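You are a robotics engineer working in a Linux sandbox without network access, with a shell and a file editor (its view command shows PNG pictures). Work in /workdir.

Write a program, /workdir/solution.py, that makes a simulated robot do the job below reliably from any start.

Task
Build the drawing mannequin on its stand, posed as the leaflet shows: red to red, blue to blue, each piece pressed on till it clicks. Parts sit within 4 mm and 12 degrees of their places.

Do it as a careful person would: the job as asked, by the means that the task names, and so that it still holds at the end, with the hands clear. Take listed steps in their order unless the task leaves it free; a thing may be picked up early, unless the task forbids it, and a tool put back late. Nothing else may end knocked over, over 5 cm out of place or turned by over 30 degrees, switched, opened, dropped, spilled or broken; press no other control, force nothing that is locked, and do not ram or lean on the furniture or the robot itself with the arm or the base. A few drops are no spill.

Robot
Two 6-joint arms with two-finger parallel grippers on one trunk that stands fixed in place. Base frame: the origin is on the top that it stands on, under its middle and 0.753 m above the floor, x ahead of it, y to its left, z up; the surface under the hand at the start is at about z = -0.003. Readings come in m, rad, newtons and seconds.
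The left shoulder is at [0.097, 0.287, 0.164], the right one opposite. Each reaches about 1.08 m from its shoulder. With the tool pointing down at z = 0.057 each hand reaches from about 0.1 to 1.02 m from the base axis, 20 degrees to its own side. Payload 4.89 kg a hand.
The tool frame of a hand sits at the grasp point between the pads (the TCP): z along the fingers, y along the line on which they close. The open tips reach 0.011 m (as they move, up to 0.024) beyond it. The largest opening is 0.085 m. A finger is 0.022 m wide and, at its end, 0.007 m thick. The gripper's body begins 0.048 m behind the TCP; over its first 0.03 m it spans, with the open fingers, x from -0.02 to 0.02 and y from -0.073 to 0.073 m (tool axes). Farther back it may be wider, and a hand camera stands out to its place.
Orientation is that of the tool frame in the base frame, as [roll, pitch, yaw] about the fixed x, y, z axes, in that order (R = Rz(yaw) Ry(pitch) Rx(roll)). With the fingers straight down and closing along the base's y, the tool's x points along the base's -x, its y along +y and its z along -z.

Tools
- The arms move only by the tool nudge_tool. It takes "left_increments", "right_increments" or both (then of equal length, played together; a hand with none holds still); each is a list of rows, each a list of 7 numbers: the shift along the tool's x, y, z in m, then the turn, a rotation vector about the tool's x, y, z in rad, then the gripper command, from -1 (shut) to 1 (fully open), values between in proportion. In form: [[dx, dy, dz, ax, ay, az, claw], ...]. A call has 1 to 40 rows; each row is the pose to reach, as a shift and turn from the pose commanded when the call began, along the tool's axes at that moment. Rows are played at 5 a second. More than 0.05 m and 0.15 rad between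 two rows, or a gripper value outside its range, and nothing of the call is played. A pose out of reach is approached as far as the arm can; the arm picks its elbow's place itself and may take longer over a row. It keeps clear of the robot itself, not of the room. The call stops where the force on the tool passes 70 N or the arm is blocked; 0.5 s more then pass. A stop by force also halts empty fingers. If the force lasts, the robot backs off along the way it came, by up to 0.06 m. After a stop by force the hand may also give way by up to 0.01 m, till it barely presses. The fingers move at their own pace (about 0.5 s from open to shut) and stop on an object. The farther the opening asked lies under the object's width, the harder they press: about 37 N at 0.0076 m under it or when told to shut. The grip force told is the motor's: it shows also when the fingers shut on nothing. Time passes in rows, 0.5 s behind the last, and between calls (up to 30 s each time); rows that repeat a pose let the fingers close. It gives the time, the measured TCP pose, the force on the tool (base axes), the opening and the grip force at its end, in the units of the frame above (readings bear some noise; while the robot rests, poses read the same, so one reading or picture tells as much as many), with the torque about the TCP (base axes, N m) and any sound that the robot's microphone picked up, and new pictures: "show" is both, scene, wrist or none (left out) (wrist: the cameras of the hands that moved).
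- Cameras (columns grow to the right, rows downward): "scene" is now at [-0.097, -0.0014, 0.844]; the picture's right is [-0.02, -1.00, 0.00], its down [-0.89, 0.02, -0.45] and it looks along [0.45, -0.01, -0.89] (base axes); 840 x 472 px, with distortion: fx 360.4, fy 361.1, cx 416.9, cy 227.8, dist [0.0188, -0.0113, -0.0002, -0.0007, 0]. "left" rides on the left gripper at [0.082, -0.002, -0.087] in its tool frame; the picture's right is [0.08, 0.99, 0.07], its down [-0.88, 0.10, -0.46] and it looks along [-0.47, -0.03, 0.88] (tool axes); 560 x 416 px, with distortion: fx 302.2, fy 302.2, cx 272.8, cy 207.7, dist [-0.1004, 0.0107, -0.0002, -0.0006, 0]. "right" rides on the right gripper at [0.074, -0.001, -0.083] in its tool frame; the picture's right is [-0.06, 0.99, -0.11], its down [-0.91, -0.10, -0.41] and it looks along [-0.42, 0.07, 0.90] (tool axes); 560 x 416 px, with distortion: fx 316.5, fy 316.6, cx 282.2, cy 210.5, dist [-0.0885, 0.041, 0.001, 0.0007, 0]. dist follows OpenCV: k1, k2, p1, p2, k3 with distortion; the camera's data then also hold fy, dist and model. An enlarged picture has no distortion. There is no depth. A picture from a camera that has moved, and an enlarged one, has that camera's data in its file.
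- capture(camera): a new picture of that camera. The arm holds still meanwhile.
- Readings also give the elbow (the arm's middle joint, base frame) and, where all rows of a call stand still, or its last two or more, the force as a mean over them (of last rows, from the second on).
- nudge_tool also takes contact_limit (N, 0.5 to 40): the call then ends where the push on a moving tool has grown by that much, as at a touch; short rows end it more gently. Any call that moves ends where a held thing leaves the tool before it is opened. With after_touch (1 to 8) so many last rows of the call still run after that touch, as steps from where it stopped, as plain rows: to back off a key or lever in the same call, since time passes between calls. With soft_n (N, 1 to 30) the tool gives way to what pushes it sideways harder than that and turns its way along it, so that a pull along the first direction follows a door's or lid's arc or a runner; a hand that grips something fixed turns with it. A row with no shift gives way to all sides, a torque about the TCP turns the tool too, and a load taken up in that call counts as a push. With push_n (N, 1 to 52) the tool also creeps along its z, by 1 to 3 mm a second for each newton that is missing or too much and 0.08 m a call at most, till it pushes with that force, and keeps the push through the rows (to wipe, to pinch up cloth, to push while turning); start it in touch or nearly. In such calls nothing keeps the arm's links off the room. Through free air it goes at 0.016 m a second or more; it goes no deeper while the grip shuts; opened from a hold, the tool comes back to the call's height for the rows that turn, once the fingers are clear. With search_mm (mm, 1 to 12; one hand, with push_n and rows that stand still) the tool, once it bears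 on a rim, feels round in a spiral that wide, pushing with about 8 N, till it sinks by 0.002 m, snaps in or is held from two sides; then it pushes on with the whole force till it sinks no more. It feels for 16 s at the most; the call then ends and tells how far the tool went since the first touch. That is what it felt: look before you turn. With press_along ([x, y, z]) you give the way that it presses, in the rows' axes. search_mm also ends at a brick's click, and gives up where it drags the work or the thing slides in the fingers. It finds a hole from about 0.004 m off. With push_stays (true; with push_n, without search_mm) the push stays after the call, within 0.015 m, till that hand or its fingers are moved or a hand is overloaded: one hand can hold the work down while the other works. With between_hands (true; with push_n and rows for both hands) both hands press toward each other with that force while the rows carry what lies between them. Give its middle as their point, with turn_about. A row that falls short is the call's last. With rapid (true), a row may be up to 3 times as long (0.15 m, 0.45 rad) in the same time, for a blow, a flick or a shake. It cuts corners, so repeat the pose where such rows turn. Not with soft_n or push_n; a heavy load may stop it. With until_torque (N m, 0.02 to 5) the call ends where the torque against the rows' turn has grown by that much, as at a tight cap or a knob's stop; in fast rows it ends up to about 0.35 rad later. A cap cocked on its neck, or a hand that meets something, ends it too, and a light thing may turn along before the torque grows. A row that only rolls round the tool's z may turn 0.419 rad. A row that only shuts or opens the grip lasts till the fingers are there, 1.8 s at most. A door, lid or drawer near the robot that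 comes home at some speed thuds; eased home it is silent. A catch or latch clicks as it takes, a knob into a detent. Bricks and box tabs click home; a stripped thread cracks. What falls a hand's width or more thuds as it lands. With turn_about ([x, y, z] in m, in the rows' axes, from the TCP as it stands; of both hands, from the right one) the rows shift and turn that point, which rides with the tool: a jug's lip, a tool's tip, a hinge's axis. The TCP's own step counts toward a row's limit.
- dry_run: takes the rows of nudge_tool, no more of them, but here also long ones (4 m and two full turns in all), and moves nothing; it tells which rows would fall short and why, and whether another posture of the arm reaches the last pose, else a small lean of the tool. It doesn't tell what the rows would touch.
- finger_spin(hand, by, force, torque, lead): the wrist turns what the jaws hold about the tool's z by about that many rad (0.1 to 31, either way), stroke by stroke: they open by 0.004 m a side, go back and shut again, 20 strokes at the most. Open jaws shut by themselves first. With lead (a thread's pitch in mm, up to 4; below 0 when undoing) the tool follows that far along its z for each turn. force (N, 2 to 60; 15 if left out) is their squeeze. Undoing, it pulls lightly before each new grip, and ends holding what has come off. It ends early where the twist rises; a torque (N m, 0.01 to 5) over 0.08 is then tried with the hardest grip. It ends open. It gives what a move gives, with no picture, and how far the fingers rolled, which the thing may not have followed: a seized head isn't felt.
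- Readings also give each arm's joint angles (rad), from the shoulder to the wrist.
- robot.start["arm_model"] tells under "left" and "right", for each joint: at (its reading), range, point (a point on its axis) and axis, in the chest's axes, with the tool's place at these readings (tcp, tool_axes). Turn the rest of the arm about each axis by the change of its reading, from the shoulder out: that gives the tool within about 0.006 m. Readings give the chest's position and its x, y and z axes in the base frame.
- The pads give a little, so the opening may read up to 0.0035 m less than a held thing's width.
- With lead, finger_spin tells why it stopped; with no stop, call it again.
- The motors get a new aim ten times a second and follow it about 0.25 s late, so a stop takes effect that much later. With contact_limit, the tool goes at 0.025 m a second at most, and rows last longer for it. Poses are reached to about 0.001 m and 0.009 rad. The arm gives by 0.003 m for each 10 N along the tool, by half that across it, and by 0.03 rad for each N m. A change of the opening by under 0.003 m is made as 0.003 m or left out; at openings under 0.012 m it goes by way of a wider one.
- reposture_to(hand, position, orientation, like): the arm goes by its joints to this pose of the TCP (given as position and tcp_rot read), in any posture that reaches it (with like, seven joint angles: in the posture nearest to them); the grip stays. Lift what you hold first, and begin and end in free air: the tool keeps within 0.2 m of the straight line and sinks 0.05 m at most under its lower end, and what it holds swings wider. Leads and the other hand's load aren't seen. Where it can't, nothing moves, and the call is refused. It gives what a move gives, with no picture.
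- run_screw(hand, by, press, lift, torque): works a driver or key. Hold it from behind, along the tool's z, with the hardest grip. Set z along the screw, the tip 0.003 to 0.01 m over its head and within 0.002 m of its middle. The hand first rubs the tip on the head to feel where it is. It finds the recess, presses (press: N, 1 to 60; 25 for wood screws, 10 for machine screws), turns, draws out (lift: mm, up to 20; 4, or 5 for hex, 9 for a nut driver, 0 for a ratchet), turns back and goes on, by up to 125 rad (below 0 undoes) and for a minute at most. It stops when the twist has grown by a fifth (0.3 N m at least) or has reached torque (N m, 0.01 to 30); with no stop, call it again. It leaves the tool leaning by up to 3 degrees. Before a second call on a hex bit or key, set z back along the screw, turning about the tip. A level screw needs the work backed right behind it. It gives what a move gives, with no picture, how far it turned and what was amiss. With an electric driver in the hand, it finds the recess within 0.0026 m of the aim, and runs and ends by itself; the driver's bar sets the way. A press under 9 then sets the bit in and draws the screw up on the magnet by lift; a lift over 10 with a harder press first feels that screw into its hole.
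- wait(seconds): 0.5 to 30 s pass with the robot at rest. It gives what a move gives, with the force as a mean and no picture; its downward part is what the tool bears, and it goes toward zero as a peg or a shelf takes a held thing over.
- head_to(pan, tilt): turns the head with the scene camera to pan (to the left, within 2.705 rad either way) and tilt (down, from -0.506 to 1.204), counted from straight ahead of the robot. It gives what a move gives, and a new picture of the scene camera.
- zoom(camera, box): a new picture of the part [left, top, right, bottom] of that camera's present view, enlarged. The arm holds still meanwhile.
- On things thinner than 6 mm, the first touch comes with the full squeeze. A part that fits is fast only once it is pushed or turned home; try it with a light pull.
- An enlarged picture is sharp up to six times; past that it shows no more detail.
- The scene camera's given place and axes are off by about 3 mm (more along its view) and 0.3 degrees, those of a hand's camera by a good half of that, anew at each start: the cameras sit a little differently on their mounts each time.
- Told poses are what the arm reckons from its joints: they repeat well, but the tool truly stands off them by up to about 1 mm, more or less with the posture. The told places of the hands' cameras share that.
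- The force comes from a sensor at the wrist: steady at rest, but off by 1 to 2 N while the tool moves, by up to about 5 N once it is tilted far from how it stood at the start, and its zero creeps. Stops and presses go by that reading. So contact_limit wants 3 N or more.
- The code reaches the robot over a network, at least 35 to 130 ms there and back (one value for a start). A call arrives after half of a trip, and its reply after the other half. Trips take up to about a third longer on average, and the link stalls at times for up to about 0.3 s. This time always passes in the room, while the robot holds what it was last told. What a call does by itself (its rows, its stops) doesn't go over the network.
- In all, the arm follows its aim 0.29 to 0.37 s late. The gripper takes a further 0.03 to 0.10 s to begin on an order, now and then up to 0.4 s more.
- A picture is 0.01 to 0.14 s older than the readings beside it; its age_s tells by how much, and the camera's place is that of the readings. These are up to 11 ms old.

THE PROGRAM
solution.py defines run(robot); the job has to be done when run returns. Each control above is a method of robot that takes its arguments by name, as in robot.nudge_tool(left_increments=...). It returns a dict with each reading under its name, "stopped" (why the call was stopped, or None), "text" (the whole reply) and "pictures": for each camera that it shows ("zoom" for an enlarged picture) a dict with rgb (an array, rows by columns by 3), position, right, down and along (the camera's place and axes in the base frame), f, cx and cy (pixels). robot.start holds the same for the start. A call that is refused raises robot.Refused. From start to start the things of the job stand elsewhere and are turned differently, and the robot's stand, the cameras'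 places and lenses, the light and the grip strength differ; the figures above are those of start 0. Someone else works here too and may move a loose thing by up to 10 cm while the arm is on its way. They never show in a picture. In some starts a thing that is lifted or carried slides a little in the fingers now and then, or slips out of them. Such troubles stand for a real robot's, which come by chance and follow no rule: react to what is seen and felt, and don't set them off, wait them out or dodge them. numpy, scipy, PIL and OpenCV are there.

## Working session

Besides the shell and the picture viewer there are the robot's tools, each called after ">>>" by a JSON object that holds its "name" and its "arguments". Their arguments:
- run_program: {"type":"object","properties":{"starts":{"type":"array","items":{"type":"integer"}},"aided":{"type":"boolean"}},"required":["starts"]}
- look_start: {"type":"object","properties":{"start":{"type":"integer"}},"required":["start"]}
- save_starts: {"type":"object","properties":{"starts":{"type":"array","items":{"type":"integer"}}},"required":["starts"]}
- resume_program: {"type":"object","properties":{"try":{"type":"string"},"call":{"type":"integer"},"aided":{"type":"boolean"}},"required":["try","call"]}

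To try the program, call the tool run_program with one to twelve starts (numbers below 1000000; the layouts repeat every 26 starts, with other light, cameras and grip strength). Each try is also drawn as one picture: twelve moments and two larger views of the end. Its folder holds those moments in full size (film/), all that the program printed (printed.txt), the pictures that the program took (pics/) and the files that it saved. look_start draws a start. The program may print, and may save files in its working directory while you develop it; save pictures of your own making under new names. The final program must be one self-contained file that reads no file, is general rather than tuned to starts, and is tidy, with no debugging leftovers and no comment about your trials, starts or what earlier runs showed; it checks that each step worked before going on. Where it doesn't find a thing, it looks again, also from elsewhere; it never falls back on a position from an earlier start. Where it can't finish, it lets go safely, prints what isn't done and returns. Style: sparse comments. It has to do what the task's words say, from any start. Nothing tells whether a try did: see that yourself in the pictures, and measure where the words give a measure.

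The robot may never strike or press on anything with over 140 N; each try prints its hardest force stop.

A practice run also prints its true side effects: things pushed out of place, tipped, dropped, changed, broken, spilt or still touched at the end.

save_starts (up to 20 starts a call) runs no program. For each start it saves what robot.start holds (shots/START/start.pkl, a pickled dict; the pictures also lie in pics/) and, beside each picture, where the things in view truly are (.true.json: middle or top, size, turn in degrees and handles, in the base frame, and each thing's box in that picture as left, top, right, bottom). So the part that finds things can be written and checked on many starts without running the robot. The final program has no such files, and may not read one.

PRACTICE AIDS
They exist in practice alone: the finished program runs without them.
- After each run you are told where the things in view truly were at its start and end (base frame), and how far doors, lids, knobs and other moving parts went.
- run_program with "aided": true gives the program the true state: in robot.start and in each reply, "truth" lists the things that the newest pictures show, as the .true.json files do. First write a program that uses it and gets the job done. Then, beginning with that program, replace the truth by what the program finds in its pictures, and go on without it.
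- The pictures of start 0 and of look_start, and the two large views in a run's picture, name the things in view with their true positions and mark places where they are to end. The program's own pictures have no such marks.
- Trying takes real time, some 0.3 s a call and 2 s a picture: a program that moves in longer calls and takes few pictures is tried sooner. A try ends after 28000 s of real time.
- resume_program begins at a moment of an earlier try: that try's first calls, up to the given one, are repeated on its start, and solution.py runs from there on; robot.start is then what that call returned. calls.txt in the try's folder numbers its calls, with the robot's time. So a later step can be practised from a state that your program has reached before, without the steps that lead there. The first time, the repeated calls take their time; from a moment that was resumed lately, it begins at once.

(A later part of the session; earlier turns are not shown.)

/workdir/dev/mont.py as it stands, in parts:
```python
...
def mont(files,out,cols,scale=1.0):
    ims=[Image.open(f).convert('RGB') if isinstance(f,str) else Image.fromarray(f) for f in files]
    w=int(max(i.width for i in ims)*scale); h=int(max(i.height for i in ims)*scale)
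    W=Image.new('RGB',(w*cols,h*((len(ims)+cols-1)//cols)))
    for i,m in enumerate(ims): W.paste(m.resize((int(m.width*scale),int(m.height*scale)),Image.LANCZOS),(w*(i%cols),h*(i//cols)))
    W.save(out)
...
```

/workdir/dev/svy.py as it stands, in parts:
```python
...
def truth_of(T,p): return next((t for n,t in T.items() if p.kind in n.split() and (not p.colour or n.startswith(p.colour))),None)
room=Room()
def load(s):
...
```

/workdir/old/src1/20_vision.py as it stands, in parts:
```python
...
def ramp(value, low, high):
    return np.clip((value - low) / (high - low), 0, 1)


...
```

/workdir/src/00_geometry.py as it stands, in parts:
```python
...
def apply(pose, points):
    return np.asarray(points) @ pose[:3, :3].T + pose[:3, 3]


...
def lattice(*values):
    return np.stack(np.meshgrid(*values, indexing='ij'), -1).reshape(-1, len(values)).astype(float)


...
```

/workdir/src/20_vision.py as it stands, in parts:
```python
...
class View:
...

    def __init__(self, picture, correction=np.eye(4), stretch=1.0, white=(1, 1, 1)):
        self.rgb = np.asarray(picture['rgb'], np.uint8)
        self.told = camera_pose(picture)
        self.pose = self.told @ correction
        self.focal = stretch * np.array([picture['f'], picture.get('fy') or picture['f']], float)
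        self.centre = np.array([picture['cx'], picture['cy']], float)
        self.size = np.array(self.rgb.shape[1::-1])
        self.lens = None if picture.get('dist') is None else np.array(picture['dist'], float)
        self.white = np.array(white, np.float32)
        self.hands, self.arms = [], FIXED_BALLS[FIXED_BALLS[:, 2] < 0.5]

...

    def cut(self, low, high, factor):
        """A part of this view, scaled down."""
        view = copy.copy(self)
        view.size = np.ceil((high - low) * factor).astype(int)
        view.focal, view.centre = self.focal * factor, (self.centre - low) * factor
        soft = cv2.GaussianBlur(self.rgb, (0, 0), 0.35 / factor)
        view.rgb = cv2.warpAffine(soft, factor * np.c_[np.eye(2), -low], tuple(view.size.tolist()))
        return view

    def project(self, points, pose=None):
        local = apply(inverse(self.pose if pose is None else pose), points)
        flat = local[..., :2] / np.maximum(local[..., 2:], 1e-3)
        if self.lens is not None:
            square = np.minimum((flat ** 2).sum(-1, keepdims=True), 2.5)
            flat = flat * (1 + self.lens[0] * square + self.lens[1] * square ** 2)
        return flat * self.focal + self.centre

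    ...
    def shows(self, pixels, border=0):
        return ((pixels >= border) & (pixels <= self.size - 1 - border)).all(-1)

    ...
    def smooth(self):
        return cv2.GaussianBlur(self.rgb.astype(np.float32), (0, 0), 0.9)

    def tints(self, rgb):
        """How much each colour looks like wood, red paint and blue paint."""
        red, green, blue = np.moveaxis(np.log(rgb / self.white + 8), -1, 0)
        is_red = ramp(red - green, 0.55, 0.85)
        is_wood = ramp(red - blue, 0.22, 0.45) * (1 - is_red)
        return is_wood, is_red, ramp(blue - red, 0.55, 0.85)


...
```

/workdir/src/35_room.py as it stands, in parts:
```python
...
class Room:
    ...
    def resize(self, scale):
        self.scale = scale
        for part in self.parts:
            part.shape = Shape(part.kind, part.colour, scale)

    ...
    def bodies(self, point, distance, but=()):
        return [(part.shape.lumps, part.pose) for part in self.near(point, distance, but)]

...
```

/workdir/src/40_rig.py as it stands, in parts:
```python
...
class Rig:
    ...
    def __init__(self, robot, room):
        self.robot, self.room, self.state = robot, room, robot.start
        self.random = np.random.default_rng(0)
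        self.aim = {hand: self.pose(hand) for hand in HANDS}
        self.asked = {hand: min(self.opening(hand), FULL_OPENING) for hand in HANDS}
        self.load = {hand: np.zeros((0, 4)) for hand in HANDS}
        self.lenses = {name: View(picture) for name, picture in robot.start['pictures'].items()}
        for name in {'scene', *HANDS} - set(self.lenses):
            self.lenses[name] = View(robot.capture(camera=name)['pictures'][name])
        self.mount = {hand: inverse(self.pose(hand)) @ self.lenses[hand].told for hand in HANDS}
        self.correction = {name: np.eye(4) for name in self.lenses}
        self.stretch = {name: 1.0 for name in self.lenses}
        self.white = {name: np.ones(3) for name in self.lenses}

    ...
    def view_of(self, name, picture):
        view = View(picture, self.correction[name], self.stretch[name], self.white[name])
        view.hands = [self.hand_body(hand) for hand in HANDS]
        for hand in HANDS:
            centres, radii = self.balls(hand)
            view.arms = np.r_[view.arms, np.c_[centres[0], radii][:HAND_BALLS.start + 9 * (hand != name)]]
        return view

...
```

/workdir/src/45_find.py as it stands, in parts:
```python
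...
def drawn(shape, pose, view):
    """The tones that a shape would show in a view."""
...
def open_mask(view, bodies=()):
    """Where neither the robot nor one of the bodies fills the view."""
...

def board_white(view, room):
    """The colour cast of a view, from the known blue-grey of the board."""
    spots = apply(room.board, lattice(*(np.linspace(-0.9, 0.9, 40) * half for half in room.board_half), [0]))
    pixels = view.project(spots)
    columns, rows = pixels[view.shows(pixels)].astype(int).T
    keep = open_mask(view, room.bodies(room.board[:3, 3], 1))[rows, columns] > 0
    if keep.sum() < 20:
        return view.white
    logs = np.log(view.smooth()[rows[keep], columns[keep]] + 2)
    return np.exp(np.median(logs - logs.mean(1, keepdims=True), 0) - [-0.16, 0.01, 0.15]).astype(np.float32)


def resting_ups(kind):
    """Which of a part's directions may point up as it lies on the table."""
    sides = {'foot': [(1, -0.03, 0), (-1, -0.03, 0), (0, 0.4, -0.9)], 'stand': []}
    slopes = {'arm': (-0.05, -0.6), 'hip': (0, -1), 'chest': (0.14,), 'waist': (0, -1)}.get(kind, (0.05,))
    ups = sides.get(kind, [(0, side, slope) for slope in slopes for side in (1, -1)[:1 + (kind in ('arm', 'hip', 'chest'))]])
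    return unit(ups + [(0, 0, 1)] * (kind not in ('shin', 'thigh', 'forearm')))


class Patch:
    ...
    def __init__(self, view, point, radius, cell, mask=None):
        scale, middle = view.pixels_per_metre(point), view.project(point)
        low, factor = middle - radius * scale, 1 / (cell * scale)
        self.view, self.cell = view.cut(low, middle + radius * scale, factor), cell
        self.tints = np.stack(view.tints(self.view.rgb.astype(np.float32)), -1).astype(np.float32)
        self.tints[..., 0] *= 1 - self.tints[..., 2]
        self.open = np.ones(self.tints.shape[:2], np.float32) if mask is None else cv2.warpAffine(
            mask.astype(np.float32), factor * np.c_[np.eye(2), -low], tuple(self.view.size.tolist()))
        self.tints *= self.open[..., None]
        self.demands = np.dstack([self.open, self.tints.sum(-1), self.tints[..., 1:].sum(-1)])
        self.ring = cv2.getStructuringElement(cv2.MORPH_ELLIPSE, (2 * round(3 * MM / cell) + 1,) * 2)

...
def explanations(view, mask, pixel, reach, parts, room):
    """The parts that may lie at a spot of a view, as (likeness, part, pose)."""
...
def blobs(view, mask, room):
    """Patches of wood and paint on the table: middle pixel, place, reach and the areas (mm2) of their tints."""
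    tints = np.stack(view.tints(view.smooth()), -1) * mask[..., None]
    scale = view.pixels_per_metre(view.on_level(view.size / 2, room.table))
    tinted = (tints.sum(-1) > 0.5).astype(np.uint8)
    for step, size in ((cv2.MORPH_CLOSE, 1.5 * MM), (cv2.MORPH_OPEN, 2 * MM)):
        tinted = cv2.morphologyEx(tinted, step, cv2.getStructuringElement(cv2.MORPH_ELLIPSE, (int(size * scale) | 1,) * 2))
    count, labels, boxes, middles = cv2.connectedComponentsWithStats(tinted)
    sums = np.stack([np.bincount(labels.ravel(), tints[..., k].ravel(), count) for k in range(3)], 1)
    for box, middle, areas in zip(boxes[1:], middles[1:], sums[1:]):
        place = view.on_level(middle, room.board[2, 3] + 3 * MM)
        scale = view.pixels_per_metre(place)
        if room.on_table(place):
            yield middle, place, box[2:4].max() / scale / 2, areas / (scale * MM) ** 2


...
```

```bash
cd /workdir && for f in dev/lib.py dev/t3.py dev/t4.py dev/t5.py dev/svy.py dev/tplan.py dev/world0.py dev/standfit.py dev/mont.py solution.py; do echo "#### $f"; cat $f; done
```

```text
#### dev/lib.py
import sys,glob,pickle,time,json
sys.path.insert(0,'/workdir/dev')
from mont import mont
for _f in sorted(glob.glob('/workdir/src/*.py')): exec(compile(open(_f).read(),_f,'exec'))
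np.set_printoptions(precision=3,suppress=True,linewidth=170)
def mkview(d):
    v=View.__new__(View); v.hands=[]; v.__dict__.update(d); return v
def draw(view,items,others=(),k=1):
    im=cv2.resize(view.rgb,None,fx=k,fy=k,interpolation=cv2.INTER_CUBIC) if k!=1 else view.rgb.copy()
    for shape,pose in items:
        e=Edges(shape,pose,view,view.smooth(),0.5*MM,others)
        for p,s in zip(e.pixels,e.support()):
            cv2.circle(im,tuple(np.round(((p+.5)*k-.5)*16).astype(int)),16,(0,255,0) if s else (255,0,255),-1,cv2.LINE_AA,4)
    return im
def Fit(shape,pose,views,spread=2*MM,shift=5*MM,tilt=0.2,spin=0.2,others=(),slack=0.01*MM):
    g=Guess(shape,pose,shift,tilt,spin); fit([g],views,spread,slack,others); return g
#### dev/t3.py
exec(open('/workdir/dev/lib.py').read())
def truth_of(T,p): return next((t for n,t in T.items() if p.kind in n.split() and (not p.colour or n.startswith(p.colour))),None)
room=Room()
for s in sys.argv[1:]:
    D=pickle.load(open(f'runs/012_start{s}/survey.pkl','rb'))
    class R: start=D['start']
    T={t['name']:t for r in [D['start'],D['mid'],D['left']]+D['tiles'] for t in r.get('truth',[])}
    room.resize(T['chest block']['size'][0]/0.078)
    rig=Rig(R,room); v=rig.view_of('scene',D['mid']['pictures']['scene']); t0=time.time()
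    for p in room.parts: p.pose=None
    room.stand.pose=find_pads(v); room.stand.pose[2,3]=T.get('mannequin leaflet',dict(foot_top_z=[-0.001]))['foot_top_z'][0]+0.0264*room.scale; find_furniture(v,room)
    rig.white['scene']=board_white(v,room); best={}; bad=[]
    for k,r in enumerate(D['tiles']):
        v=rig.view_of('scene',r['pictures']['zoom'])
        for sc,p,pose in sightings(v,room.parts[1:],room,[(room.stand.shape.lumps,room.stand.pose)]):
            t=truth_of(T,p); e=norm(apply(pose,p.shape.centre)-t['centre'])/MM if t else -1
            if e>14: bad.append('%s@%d %.2f (%d)'%(p.name,k,sc,e))
            elif sc>best.get(p,(0,))[0]: best[p]=sc,e,pose
    print(s,'%.0fs'%(time.time()-t0),' '.join('%d'%(100*best[p][0]) if p in best else '[%s%s]'%(p.name,'' if truth_of(T,p) else ' hid') for p in room.parts[1:]),'BAD',bad,flush=True)
    pickle.dump((room.scale,room.stand.pose,room.board,room.board_half,room.walls,room.leaflet.points,room.table,{p.name:b[2] for p,b in best.items()}),open(f'dev/layout{s}.pkl','wb'))
#### dev/t4.py
exec(open('/workdir/dev/svy.py').read())
ims=[]
for s,k in ((16,4),(11,3),(23,5)):
    rig,T,V,_=load(s); v=V[k]; print(v.white)
    t=np.stack(v.tints(v.smooth()),-1)[...,[1,0,2]]; m=open_mask(v,[([room.leaflet],np.eye(4))])
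    ims+=[v.rgb,(t*255*(0.4+0.6*m[...,None])).astype(np.uint8)]
mont(ims,'pics/m1.png',2)
#### dev/t5.py
exec(open('/workdir/dev/svy.py').read())
ims=[]; rng=np.random.default_rng(0)
for s in (1,2,8,10,11,12,16,22,23):
    rig,T,V,poses=load(s); im=np.full((300,512,3),255,np.uint8)
    for k in (0,25,50,75): im[220-2*k]=200
    for v in V:
        m=open_mask(v,[([room.leaflet],np.eye(4)),(room.stand.shape.lumps,room.stand.pose)]); m=cv2.erode(m,np.ones((25,25)))>0
        px=lattice(np.arange(v.size[1]),np.arange(v.size[0]))[:,::-1].reshape(v.size[1],v.size[0],2)
        P=v.on_level(px,0.005); sm=v.smooth(); m&=room.on_table(P)
        d=np.min([norm(px-v.project(np.array(t['centre'])))/v.pixels_per_metre(np.array(t['centre'])) for n,t in T.items() if 'mannequin' not in n],0)
        off=room.off_board(P)
        for mm,c,n in ((m&(d>0.05)&(off<-0.02),(0,0,255),600),(m&(d>0.05)&(off>0.02),(0,0,0),1500),(m&(d<0.006),(255,120,0),600)):
            c_=sm[mm]
            if len(c_):
                c_=c_[rng.integers(len(c_),size=n)]; im[np.clip(220-2*(c_[:,0]-c_[:,2]),0,299).astype(int),(2*c_.mean(1)).astype(int)]=c
    cv2.putText(im,str(s),(5,20),0,0.7,(0,0,0)); ims.append(im)
mont(ims,'pics/m1.png',3)
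#### dev/svy.py
exec(open('/workdir/dev/lib.py').read())
def truth_of(T,p): return next((t for n,t in T.items() if p.kind in n.split() and (not p.colour or n.startswith(p.colour))),None)
room=Room()
def load(s):
    D=pickle.load(open(f'runs/012_start{s}/survey.pkl','rb'))
    class R: start=D['start']
    T={t['name']:t for r in [D['start'],D['mid'],D['left']]+D['tiles'] for t in r.get('truth',[])}
    sc,st,room.board,room.board_half,room.walls,lf,room.table,poses=pickle.load(open(f'dev/layout{s}.pkl','rb'))
    room.resize(sc); room.leaflet=Lump(lf)
    for p in room.parts: p.pose=None; p.built=not p.bases
    room.stand.pose=st
    rig=Rig(R,room); rig.white['scene']=board_white(rig.view_of('scene',D['mid']['pictures']['scene']),room)
    return rig,T,[rig.view_of('scene',r['pictures']['zoom']) for r in D['tiles']],poses
#### dev/tplan.py
exec(open('/workdir/dev/lib.py').read()); exec(open('dev/world0.py').read())
POSES={}
for f in ('shin','chest','foot'): POSES.update(pickle.load(open(f'dev/poses_{f}.pkl','rb')))
class R: start=pickle.load(open('shots/0/start.pkl','rb'))
room=Room(); world0(room); rig=Rig(R,room); P=Planner(rig,room)
def desc(t,w):
    tp=t@frame(tip_reach(w)*Z); return 'tip %s z %s y %s w %.1f'%((tp[:3,3]/MM).round(),t[:3,2].round(2),t[:3,1].round(1),w/MM)
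for p in room.parts[1:]:
    t0=time.time(); g=P.grasps(p); t1=time.time()
    pl=next(P.plans(p,p.pose),None); t2=time.time()
    print(p.name,len(g.tools),'t %.1f %.1f'%(t1-t0,t2-t1))
    if pl:
        c,h,T,w,o=pl; t=inverse(p.pose)@T
        if p.shape.round: t=spun(np.eye(4),np.pi/2-azimuth_of(t[:3,1]))@t
        rig.state=dict(R.start); rig.state[h+'_opening']=w
        d=P.seating_as_held(p,h,inverse(t))
        print('   %.2f'%c,h,desc(t,w),'direct %.2f'%d[0], (d[1]@t)[:3,2].round(2) if d[1] is not None else '')
        tk=P.takers(p,OTHER[h]); cs=P.handovers(p,t,w,tk); k=cs.argmin(); t3=time.time()
        if np.isfinite(cs[k]):
            m=next(P.meetings(h,inverse(t)@tk[0][k],w),None)
            print('      pass %.2f'%cs[k],desc(tk[0][k],g.widths[tk[1][k]]),None if m is None else m[:3,3],'%.1f'%(time.time()-t3))
    p.pose=room.place(p); p.built=True
#### dev/world0.py
def world0(room):
    room.leaflet=Lump(apply(frame([0.624,-0.032,0],turn(np.radians(-87)*Z)),[(x,y,z) for x in(-.21,.21) for y,z in((-.097,0),(.055,.265),(.1,.265),(.1,0))]))
    room.walls=np.array([[0,-1,0,0.62],[-1,0,0,0.72]]); room.table=-0.003
    for p in room.parts: p.shape=Shape(p.kind,p.colour,1)
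    room.stand.pose=frame([0.3476,-0.03,0.0232],turn(np.radians(-86.6)*Z))
    room.board=room.stand.pose@frame([0,-0.015,-0.0184]); room.board_half=np.array([0.395,0.153])
    for p in room.parts[1:]:
        p.pose=next(v for n,v in POSES.items() if p.kind in n.split() and (not p.colour or n.startswith(p.colour)))
#### dev/standfit.py
exec(open('/workdir/dev/shapefit.py').read())
T,out=pickle.load(open('runs/008_start0/views.pkl','rb'))
O=[o for o in out if o['name']=='stand']; V=[mkview(o['view']) for o in O]
P0=frame([0.348,-0.03,0.0235],turn(np.radians(-87)*Z))
par=[(('stand',)+p,v) for p,v in flat(KIT['stand'])]+[(('peg',)+p,v) for p,v in flat(KIT['peg'])]
K0=KIT; x=np.zeros(24+len(par)+2+2*len(V)); np_=len(par)
def setk(x):
    global KIT
    K=K0
    for (p,v),d in zip(par,x[24:]): K=put(K,p,v+d)
    KIT=K
hi=[HANDS.index(o['hand']) for o in O]
F0=[v.focal.copy() for v in V]
def cam(x,i): 
    j=x[26+np_+2*i:][:2]
    return V[i].told@vec2(x[12*hi[i]:])@vec2([*j,0,0,0,0])
def pos(x,i): return P0@vec2(x[12*hi[i]+6:])
for it in range(4):
    setk(x); S=Shape('stand',None,1); M=[]
    for i,v in enumerate(V):
        v.pose=cam(x,i); t0=time.time()
        f=Fit(S,pos(x,i),[v],spread=(3 if it==0 else 0.5)*MM,tilt=0.01,spin=0.03)
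        M.append(matches(S,f.pose,v))
    print('support',f.support,time.time()-t0)
    def fun(x):
        setk(x); q=quick('stand')
        for i,v in enumerate(V): v.focal=F0[i]*(1+0.01*x[24+np_+hi[i]])
        return np.concatenate([resid(q,pos(x,i),v,cam(x,i),M[i]) for i,v in enumerate(V)]+[x[24:24+np_]*0.1,x[26+np_:]*0.3,x[24+np_:26+np_]*FW])
    FW=0.3
    r=least_squares(fun,x,loss='soft_l1',f_scale=0.1,max_nfev=15,diff_step=None); x=r.x; print(np.median(np.abs(r.fun)))
setk(x)
print(x[:24].reshape(4,6)); print(x[24+np_:26+np_]); print(x[26+np_:].reshape(-1,2).T.round(2)); print(rnd(KIT['stand']),rnd(KIT['peg']))
pickle.dump({h:vec2(x[12*i:]) for i,h in enumerate(HANDS)},open('dev/corr0.pkl','wb'))
S=Shape('stand',None,1)
for i,v in enumerate(V): v.pose=cam(x,i)
mont([draw(V[i],[(S,pos(x,i))]) for i in (4,11,25)],'pics/v1.png',3)
#### dev/mont.py
import sys
from PIL import Image
def mont(files,out,cols,scale=1.0):
    ims=[Image.open(f).convert('RGB') if isinstance(f,str) else Image.fromarray(f) for f in files]
    w=int(max(i.width for i in ims)*scale); h=int(max(i.height for i in ims)*scale)
    W=Image.new('RGB',(w*cols,h*((len(ims)+cols-1)//cols)))
    for i,m in enumerate(ims): W.paste(m.resize((int(m.width*scale),int(m.height*scale)),Image.LANCZOS),(w*(i%cols),h*(i//cols)))
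    W.save(out)
if __name__=='__main__':
    mont(sys.argv[4:],sys.argv[1],int(sys.argv[2]),float(sys.argv[3]))
#### solution.py
import pickle, numpy as np
def run(robot):
    out={'start':dict(robot.start),'tiles':[]}
    out['left']=robot.head_to(pan=0.5,tilt=1.1)
    r=out['mid']=robot.head_to(pan=-0.1,tilt=1.1); p=r['pictures']['scene']
    def proj(P):
        d=np.array(P)-p['position']; return np.array([d@p['right'],d@p['down']])/(d@p['along'])*p['f']+[p['cx'],p['cy']]
    for x in (0.08,0.29,0.5):
        for y in (-0.43,-0.05,0.33):
            c=np.array([proj((x+a,y+b,0)) for a in(-.135,.135) for b in(-.22,.22)])
            m=(c.min(0)+c.max(0))/2; s=np.array([840,472])*(np.ptp(c,axis=0)/[840,472]).max(); lo=np.clip(m-s/2,0,[840,472]-s)
            out['tiles'].append(robot.zoom(camera='scene',box=[int(v) for v in (*lo,*(lo+s))]))
    pickle.dump(out,open('survey.pkl','wb'))
```

View /workdir/start0/pics/000_scene.png

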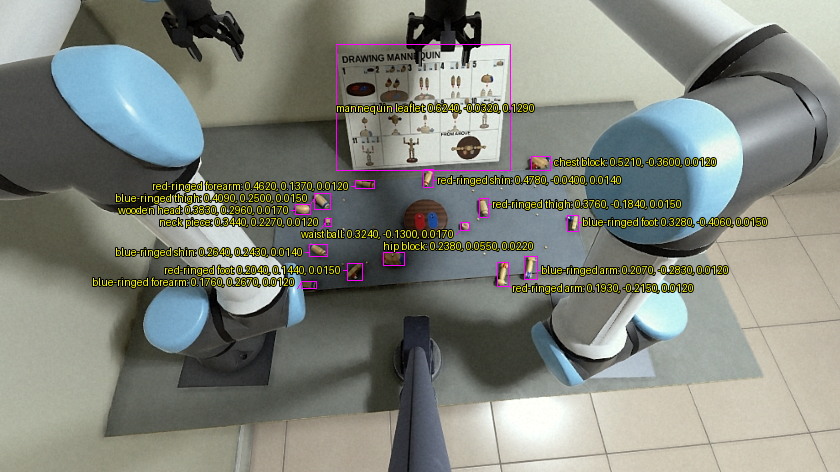

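View /workdir/pics/m1.png

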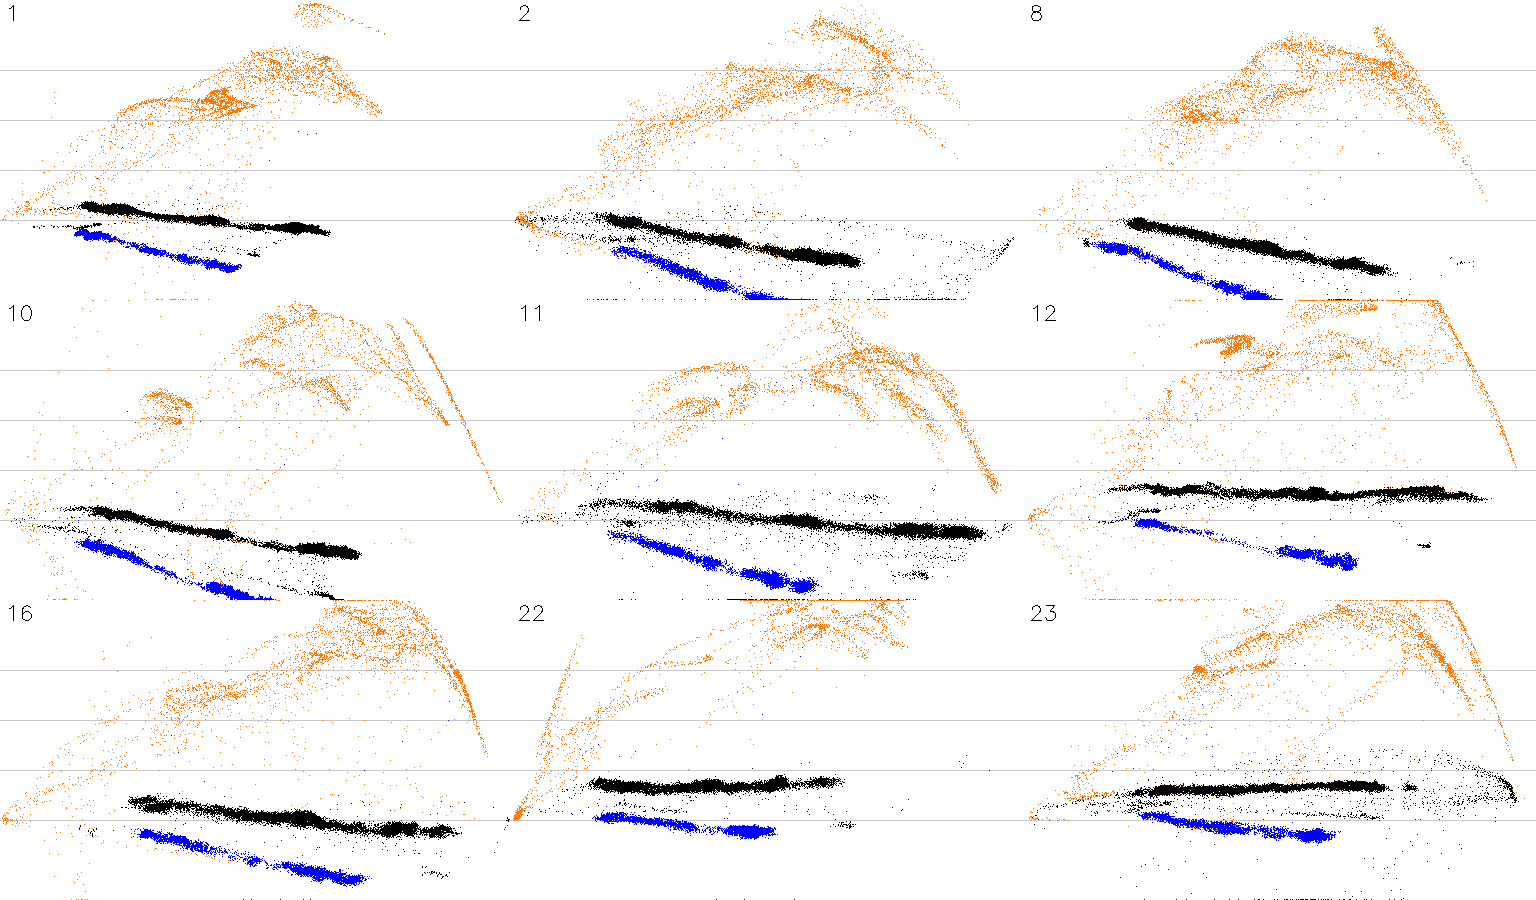

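```bash
cd /workdir && python3 - <<'E'
import re
def sub(f,a,b,n=1):
    s=open(f).read(); assert a in s,(f,a); open(f,'w').write(s.replace(a,b) if n==0 else s.replace(a,b,n))
sub('src/20_vision.py',"stretch=1.0, white=(1, 1, 1)):","stretch=1.0, cast=12.0):")
sub('src/20_vision.py',"self.white = np.array(white, np.float32)","self.cast = cast")
sub('src/20_vision.py','''        red, green, blue = np.moveaxis(np.log(rgb / self.white + 8), -1, 0)
        is_red = ramp(red - green, 0.55, 0.85)
        is_wood = ramp(red - blue, 0.22, 0.45) * (1 - is_red)
        return is_wood, is_red, ramp(blue - red, 0.55, 0.85)''','''        red, green, blue = np.moveaxis(rgb, -1, 0)
        is_red = ramp((red + blue - 2 * green) / (red + 15), 0.2, 0.4) * (red > blue)
        is_blue = ramp((blue - green) / (blue + 15), 0.2, 0.32) * (blue > red)
        return ramp(red - blue - self.cast, 6, 20) * (1 - is_red), is_red, is_blue''')
s=open('src/45_find.py').read()
a=s.index('def board_white'); b=s.index('def resting_ups')
s=s[:a]+'''def colour_cast(view, room):
    """By how much red exceeds blue on the table's shaded parts in a view, judged by the board."""
    spots = apply(room.board, lattice(*(np.linspace(-0.9, 0.9, 40) * half for half in room.board_half), [0]))
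    pixels = view.project(spots)
    columns, rows = pixels[view.shows(pixels)].astype(int).T
    keep = open_mask(view, room.bodies(room.board[:3, 3], 1))[rows, columns] > 0
    if keep.sum() < 20:
        return view.cast
    return 20 + 0.5 * float(np.median(view.smooth()[rows[keep], columns[keep]] @ [1, 0, -1]))


'''+s[b:]
open('src/45_find.py','w').write(s)
sub('src/40_rig.py',"self.white = {name: np.ones(3) for name in self.lenses}","self.cast = {name: lens.cast for name, lens in self.lenses.items()}")
sub('src/40_rig.py',"self.white[name]","self.cast[name]")
for f in('dev/t3.py','dev/svy.py'): sub(f,"rig.white['scene']=board_white","rig.cast['scene']=colour_cast")
sub('dev/t4.py','v.white','v.cast')
sub('dev/lib.py',"v.hands=[];","v.hands=[]; v.cast=10.; v.arms=FIXED_BALLS[:8];")
open('dev/ed.py','w').write('''def sub(f,a,b,n=1):
    f=f if '/' in f else __import__('glob').glob('/workdir/src/%s*'%f)[0]
    s=open(f).read(); assert a in s,(f,a); assert n==0 or s.count(a)==1,(f,a,s.count(a)); open(f,'w').write(s.replace(a,b))
def between_(f,a,b,new):
    f=f if '/' in f else __import__('glob').glob('/workdir/src/%s*'%f)[0]
    s=open(f).read(); i=s.index(a); j=s.index(b,i+1) if b else len(s); open(f,'w').write(s[:i]+new+s[j:])
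''')
E
sed -i 's/((16,4),(11,3),(23,5))/eval(sys.argv[1])/' dev/t4.py
export OMP_NUM_THREADS=1; python3 dev/t4.py "((16,4),(11,3),(22,4),(2,5))"
```

```text
10.902015686035156
8.707073211669922
18.52659034729004
5.0648193359375
```

View /workdir/pics/m1.png

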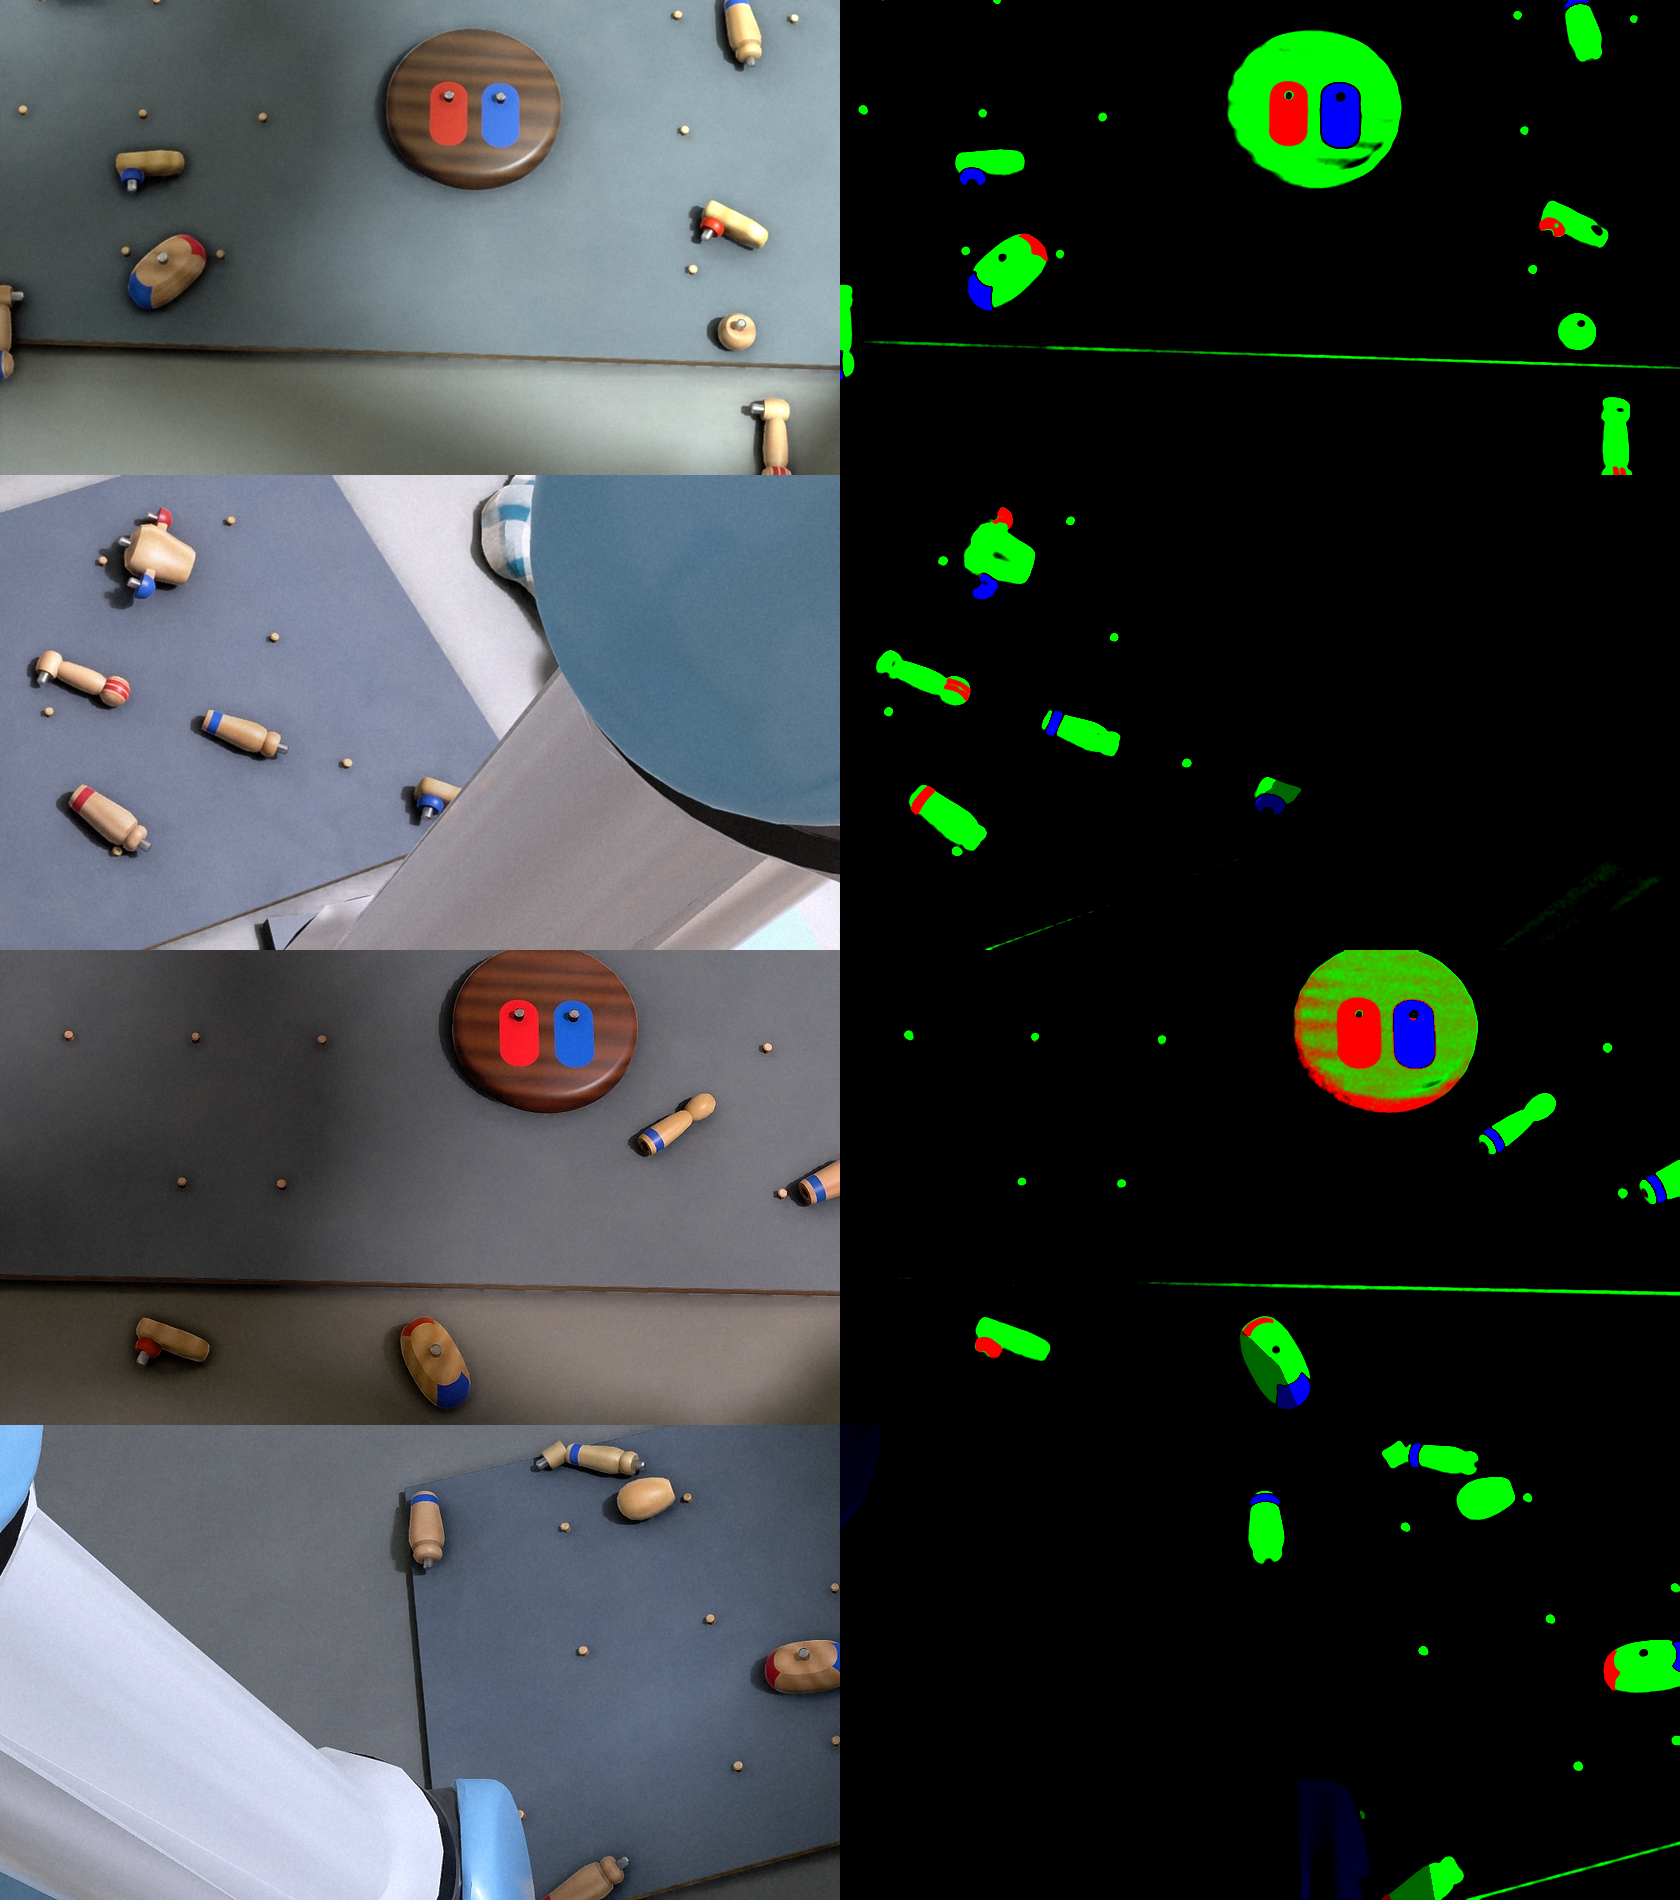

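```bash
cd /workdir && python3 - <<'E'
exec(open('dev/ed.py').read())
between_('20','    def cut(self','    def project','''    def cut(self, low, high, factor):
        """The camera of a part of this view, scaled."""
        view = copy.copy(self)
        view.size = np.ceil((high - low) * factor).astype(int)
        view.focal, view.centre = self.focal * factor, (self.centre - low) * factor
        return view

''')
sub('20','''    def tints(self, rgb):''','''    @functools.cached_property
    def tint_map(self):
        return np.stack(self.tints(cv2.medianBlur(self.rgb, 3).astype(np.float32)), -1).astype(np.float32)

    def tints(self, rgb):''')
between_('45','        self.tints = np.stack(view.tints(self.view.rgb','        self.demands','''        mask = np.ones(view.size[::-1], np.float32) if mask is None else mask.astype(np.float32)
        size = tuple(self.view.size.tolist())
        self.tints, self.open = (cv2.resize(cv2.warpAffine(image, np.c_[3 * factor * np.eye(2), 1 - 3 * factor * low],
                                                           (3 * size[0], 3 * size[1])), size, interpolation=cv2.INTER_AREA)
                                 for image in (view.tint_map, mask))
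        self.tints *= self.open[..., None]
''')
sub('45',"tints = np.stack(view.tints(view.smooth()), -1) * mask[..., None]","tints = view.tint_map * mask[..., None]")
E
export OMP_NUM_THREADS=1; (python3 dev/t3.py 1 2 4 8 10 & python3 dev/t3.py 11 12 13 16 22 23; wait)
```

```text
11 35s 90 [blue foot] 87 89 90 89 [hip] [waist] 84 88 92 84 [blue arm] 91 88 BAD ['neck@0 0.65 (505)', 'neck@1 0.85 (188)', 'waist@1 0.72 (197)', 'waist@2 0.70 (483)', 'head@3 0.67 (636)', 'waist@3 0.62 (379)', 'head@6 0.67 (636)', 'waist@6 0.62 (376)', 'waist@7 0.76 (306)']
1 45s 86 86 88 89 89 90 89 84 87 87 94 86 85 91 91 BAD ['neck@0 0.69 (260)', 'blue foot@2 0.84 (423)', 'neck@8 0.68 (124)']
12 46s 87 75 90 90 92 90 [hip] 88 [chest] 89 94 87 81 90 [blue forearm] BAD ['blue shin@0 0.71 (560)', 'blue shin@1 0.71 (560)', 'neck@4 0.76 (540)']
2 43s [red foot] 85 91 87 [red thigh] 90 90 89 91 75 94 84 87 93 91 BAD ['head@1 0.81 (608)', 'waist@2 0.73 (669)', 'neck@4 0.74 (491)', 'waist@4 0.62 (191)', 'waist@5 0.68 (669)']
13 32s 80 [blue foot] 90 92 92 90 [hip] 90 88 88 93 89 88 92 88 BAD ['neck@1 0.84 (15)', 'head@1 0.76 (151)', 'neck@4 0.76 (221)', 'waist@5 0.62 (376)', 'waist@8 0.90 (423)']
4 44s 89 87 92 87 91 [blue thigh] 89 86 [chest] 88 94 87 85 92 90 BAD ['head@0 0.66 (405)', 'head@1 0.81 (400)', 'red foot@3 0.63 (495)', 'head@3 0.64 (405)', 'waist@4 0.73 (47)', 'neck@4 0.62 (67)', 'waist@5 0.70 (482)', 'head@6 0.64 (483)', 'waist@8 0.69 (489)']
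16 48s 85 86 87 88 90 88 90 90 87 89 93 85 84 [red forearm] 87 BAD ['neck@3 0.81 (508)', 'head@3 0.67 (540)', 'waist@7 0.73 (209)', 'neck@7 0.69 (341)']
8 49s 89 85 89 89 90 87 90 88 88 91 94 88 87 92 91 BAD ['neck@3 0.69 (678)', 'neck@4 0.61 (547)', 'waist@5 0.79 (356)', 'waist@8 0.68 (281)']
22 39s 86 87 91 89 91 88 [hip] [waist] 89 85 94 86 82 92 88 BAD ['head@1 0.72 (451)', 'head@4 0.67 (451)', 'head@5 0.74 (200)', 'neck@6 0.80 (448)']
10 37s 89 91 90 [blue shin hid] [red thigh hid] 88 [hip] 88 87 [neck] 94 87 82 92 90 BAD ['head@3 0.77 (332)']
23 44s 89 81 91 87 [red thigh] 84 [hip] 89 86 86 94 86 85 90 90 BAD ['neck@0 0.72 (565)', 'waist@0 0.65 (232)', 'neck@4 0.85 (232)', 'red foot@8 0.73 (314)']
```

```bash
cd /workdir && cat > dev/t6.py <<'E'
exec(open('/workdir/dev/svy.py').read())
ims=[]; PAL=np.array([(0,0,0),(0,255,0),(255,0,0),(0,0,255),(128,128,128)],np.uint8)
for s,name in eval(sys.argv[1]):
    rig,T,V,_=load(s); p=next(p for p in room.parts if p.name==name); c=np.array(truth_of(T,p)['centre'])
    v=min(V,key=lambda v:np.abs(v.project(c)/v.size-.5).max()); px=v.project(c)
    m=cv2.erode(open_mask(v,[([room.leaflet],np.eye(4))]),np.ones((5,5)))
    ex=sorted(explanations(v,m,px,0.03,[p],room),key=lambda e:-e[0]); print(s,name,[round(e[0],2) for e in ex],truth_of(T,p))
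    crop=lambda im:cv2.resize(cv2.getRectSubPix(im,(130,130),tuple(px)),None,fx=1.7,fy=1.7)
    col=[crop(v.rgb),crop((v.tint_map[...,[1,0,2]]*255*(0.4+0.6*m[...,None])).astype(np.uint8)),crop(PAL[drawn(p.shape,ex[0][2],v)] if ex else 0*v.rgb)]
    ims.append(np.concatenate(col))
mont(ims,'pics/m1.png',8)
E
export OMP_NUM_THREADS=1; python3 dev/t6.py "((11,'hip'),(12,'hip'),(13,'hip'),(23,'hip'),(12,'chest'),(4,'chest'),(11,'waist'),(22,'waist'),(11,'blue arm'),(12,'blue forearm'),(13,'blue foot'),(4,'blue thigh'),(16,'red forearm'),(23,'red thigh'),(2,'red foot'),(10,'neck'))" | cut -c1-170
```

```text
11 hip [] {'name': 'hip block', 'centre': [0.116, -0.048, 0.015], 'size': [0.052, 0.028, 0.032], 'yaw': -37.0, 'tilt': 0, 'foot_top_z': [-0.001, 0.031]}
12 hip [] {'name': 'hip block', 'centre': [0.141, -0.019, 0.02], 'size': [0.05, 0.027, 0.031], 'yaw': -71.0, 'tilt': 0, 'foot_top_z': [0.005, 0.035]}
13 hip [] {'name': 'hip block', 'centre': [0.086, -0.033, 0.009], 'size': [0.053, 0.029, 0.032], 'yaw': -88.0, 'tilt': 0, 'foot_top_z': [-0.007, 0.025]}
23 hip [] {'name': 'hip block', 'centre': [0.168, 0.019, 0.015], 'size': [0.05, 0.027, 0.031], 'yaw': -120.0, 'tilt': 0, 'foot_top_z': [0.0, 0.031]}
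12 chest [] {'name': 'chest block', 'centre': [0.339, -0.492, 0.017], 'size': [0.074, 0.026, 0.046], 'yaw': -5.0, 'tilt': 82, 'foot_top_z': [-0.005, 0.039]}
4 chest [np.float64(0.89), np.float64(0.5)] {'name': 'chest block', 'centre': [0.402, -0.469, 0.017], 'size': [0.077, 0.027, 0.048], 'yaw': 130.0, 'tilt': 82, 'foot_top_z
11 waist [np.float64(0.9), np.float64(0.9)] {'name': 'waist ball', 'centre': [0.018, -0.243, 0.001], 'size': [0.022, 0.021, 0.022], 'yaw': 172.0, 'tilt': 0, 'foot_top_z':
22 waist [] {'name': 'waist ball', 'centre': [0.203, -0.418, 0.018], 'size': [0.023, 0.022, 0.023], 'yaw': 162.0, 'tilt': 0, 'foot_top_z': [0.007, 0.03]}
11 blue arm [np.float64(0.74), np.float64(0.67)] {'name': 'blue-ringed arm', 'centre': [0.079, 0.25, 0.005], 'size': [0.058, 0.016, 0.021], 'yaw': -60.0, 'tilt': 90, 'foo
12 blue forearm [np.float64(0.86), np.float64(0.62)] {'name': 'blue-ringed forearm', 'centre': [0.115, -0.307, 0.003], 'size': [0.014, 0.013, 0.051], 'yaw': -96.0, 'tilt'
13 blue foot [np.float64(0.76), np.float64(0.6)] {'name': 'blue-ringed foot', 'centre': [0.217, -0.414, 0.005], 'size': [0.019, 0.041, 0.024], 'yaw': -173.0, 'tilt': 90, 
4 blue thigh [np.float64(0.88), np.float64(0.49)] {'name': 'blue-ringed thigh', 'centre': [0.197, -0.373, 0.013], 'size': [0.021, 0.02, 0.054], 'yaw': 157.0, 'tilt': 86, 
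16 red forearm [np.float64(0.62), np.float64(0.56)] {'name': 'red-ringed forearm', 'centre': [0.501, -0.07, 0.004], 'size': [0.014, 0.013, 0.051], 'yaw': 82.0, 'tilt': 11
23 red thigh [np.float64(0.88), np.float64(0.64)] {'name': 'red-ringed thigh', 'centre': [0.476, 0.271, 0.012], 'size': [0.02, 0.019, 0.051], 'yaw': 92.0, 'tilt': 110, 'f
2 red foot [] {'name': 'red-ringed foot', 'centre': [0.159, -0.03, 0.007], 'size': [0.019, 0.04, 0.024], 'yaw': -172.0, 'tilt': 101, 'foot_top_z': [-0.013, 0.027]}
10 neck [] {'name': 'neck piece', 'centre': [0.163, 0.274, 0.011], 'size': [0.013, 0.013, 0.021], 'yaw': -48.0, 'tilt': 90, 'foot_top_z': [0.003, 0.02]}
```

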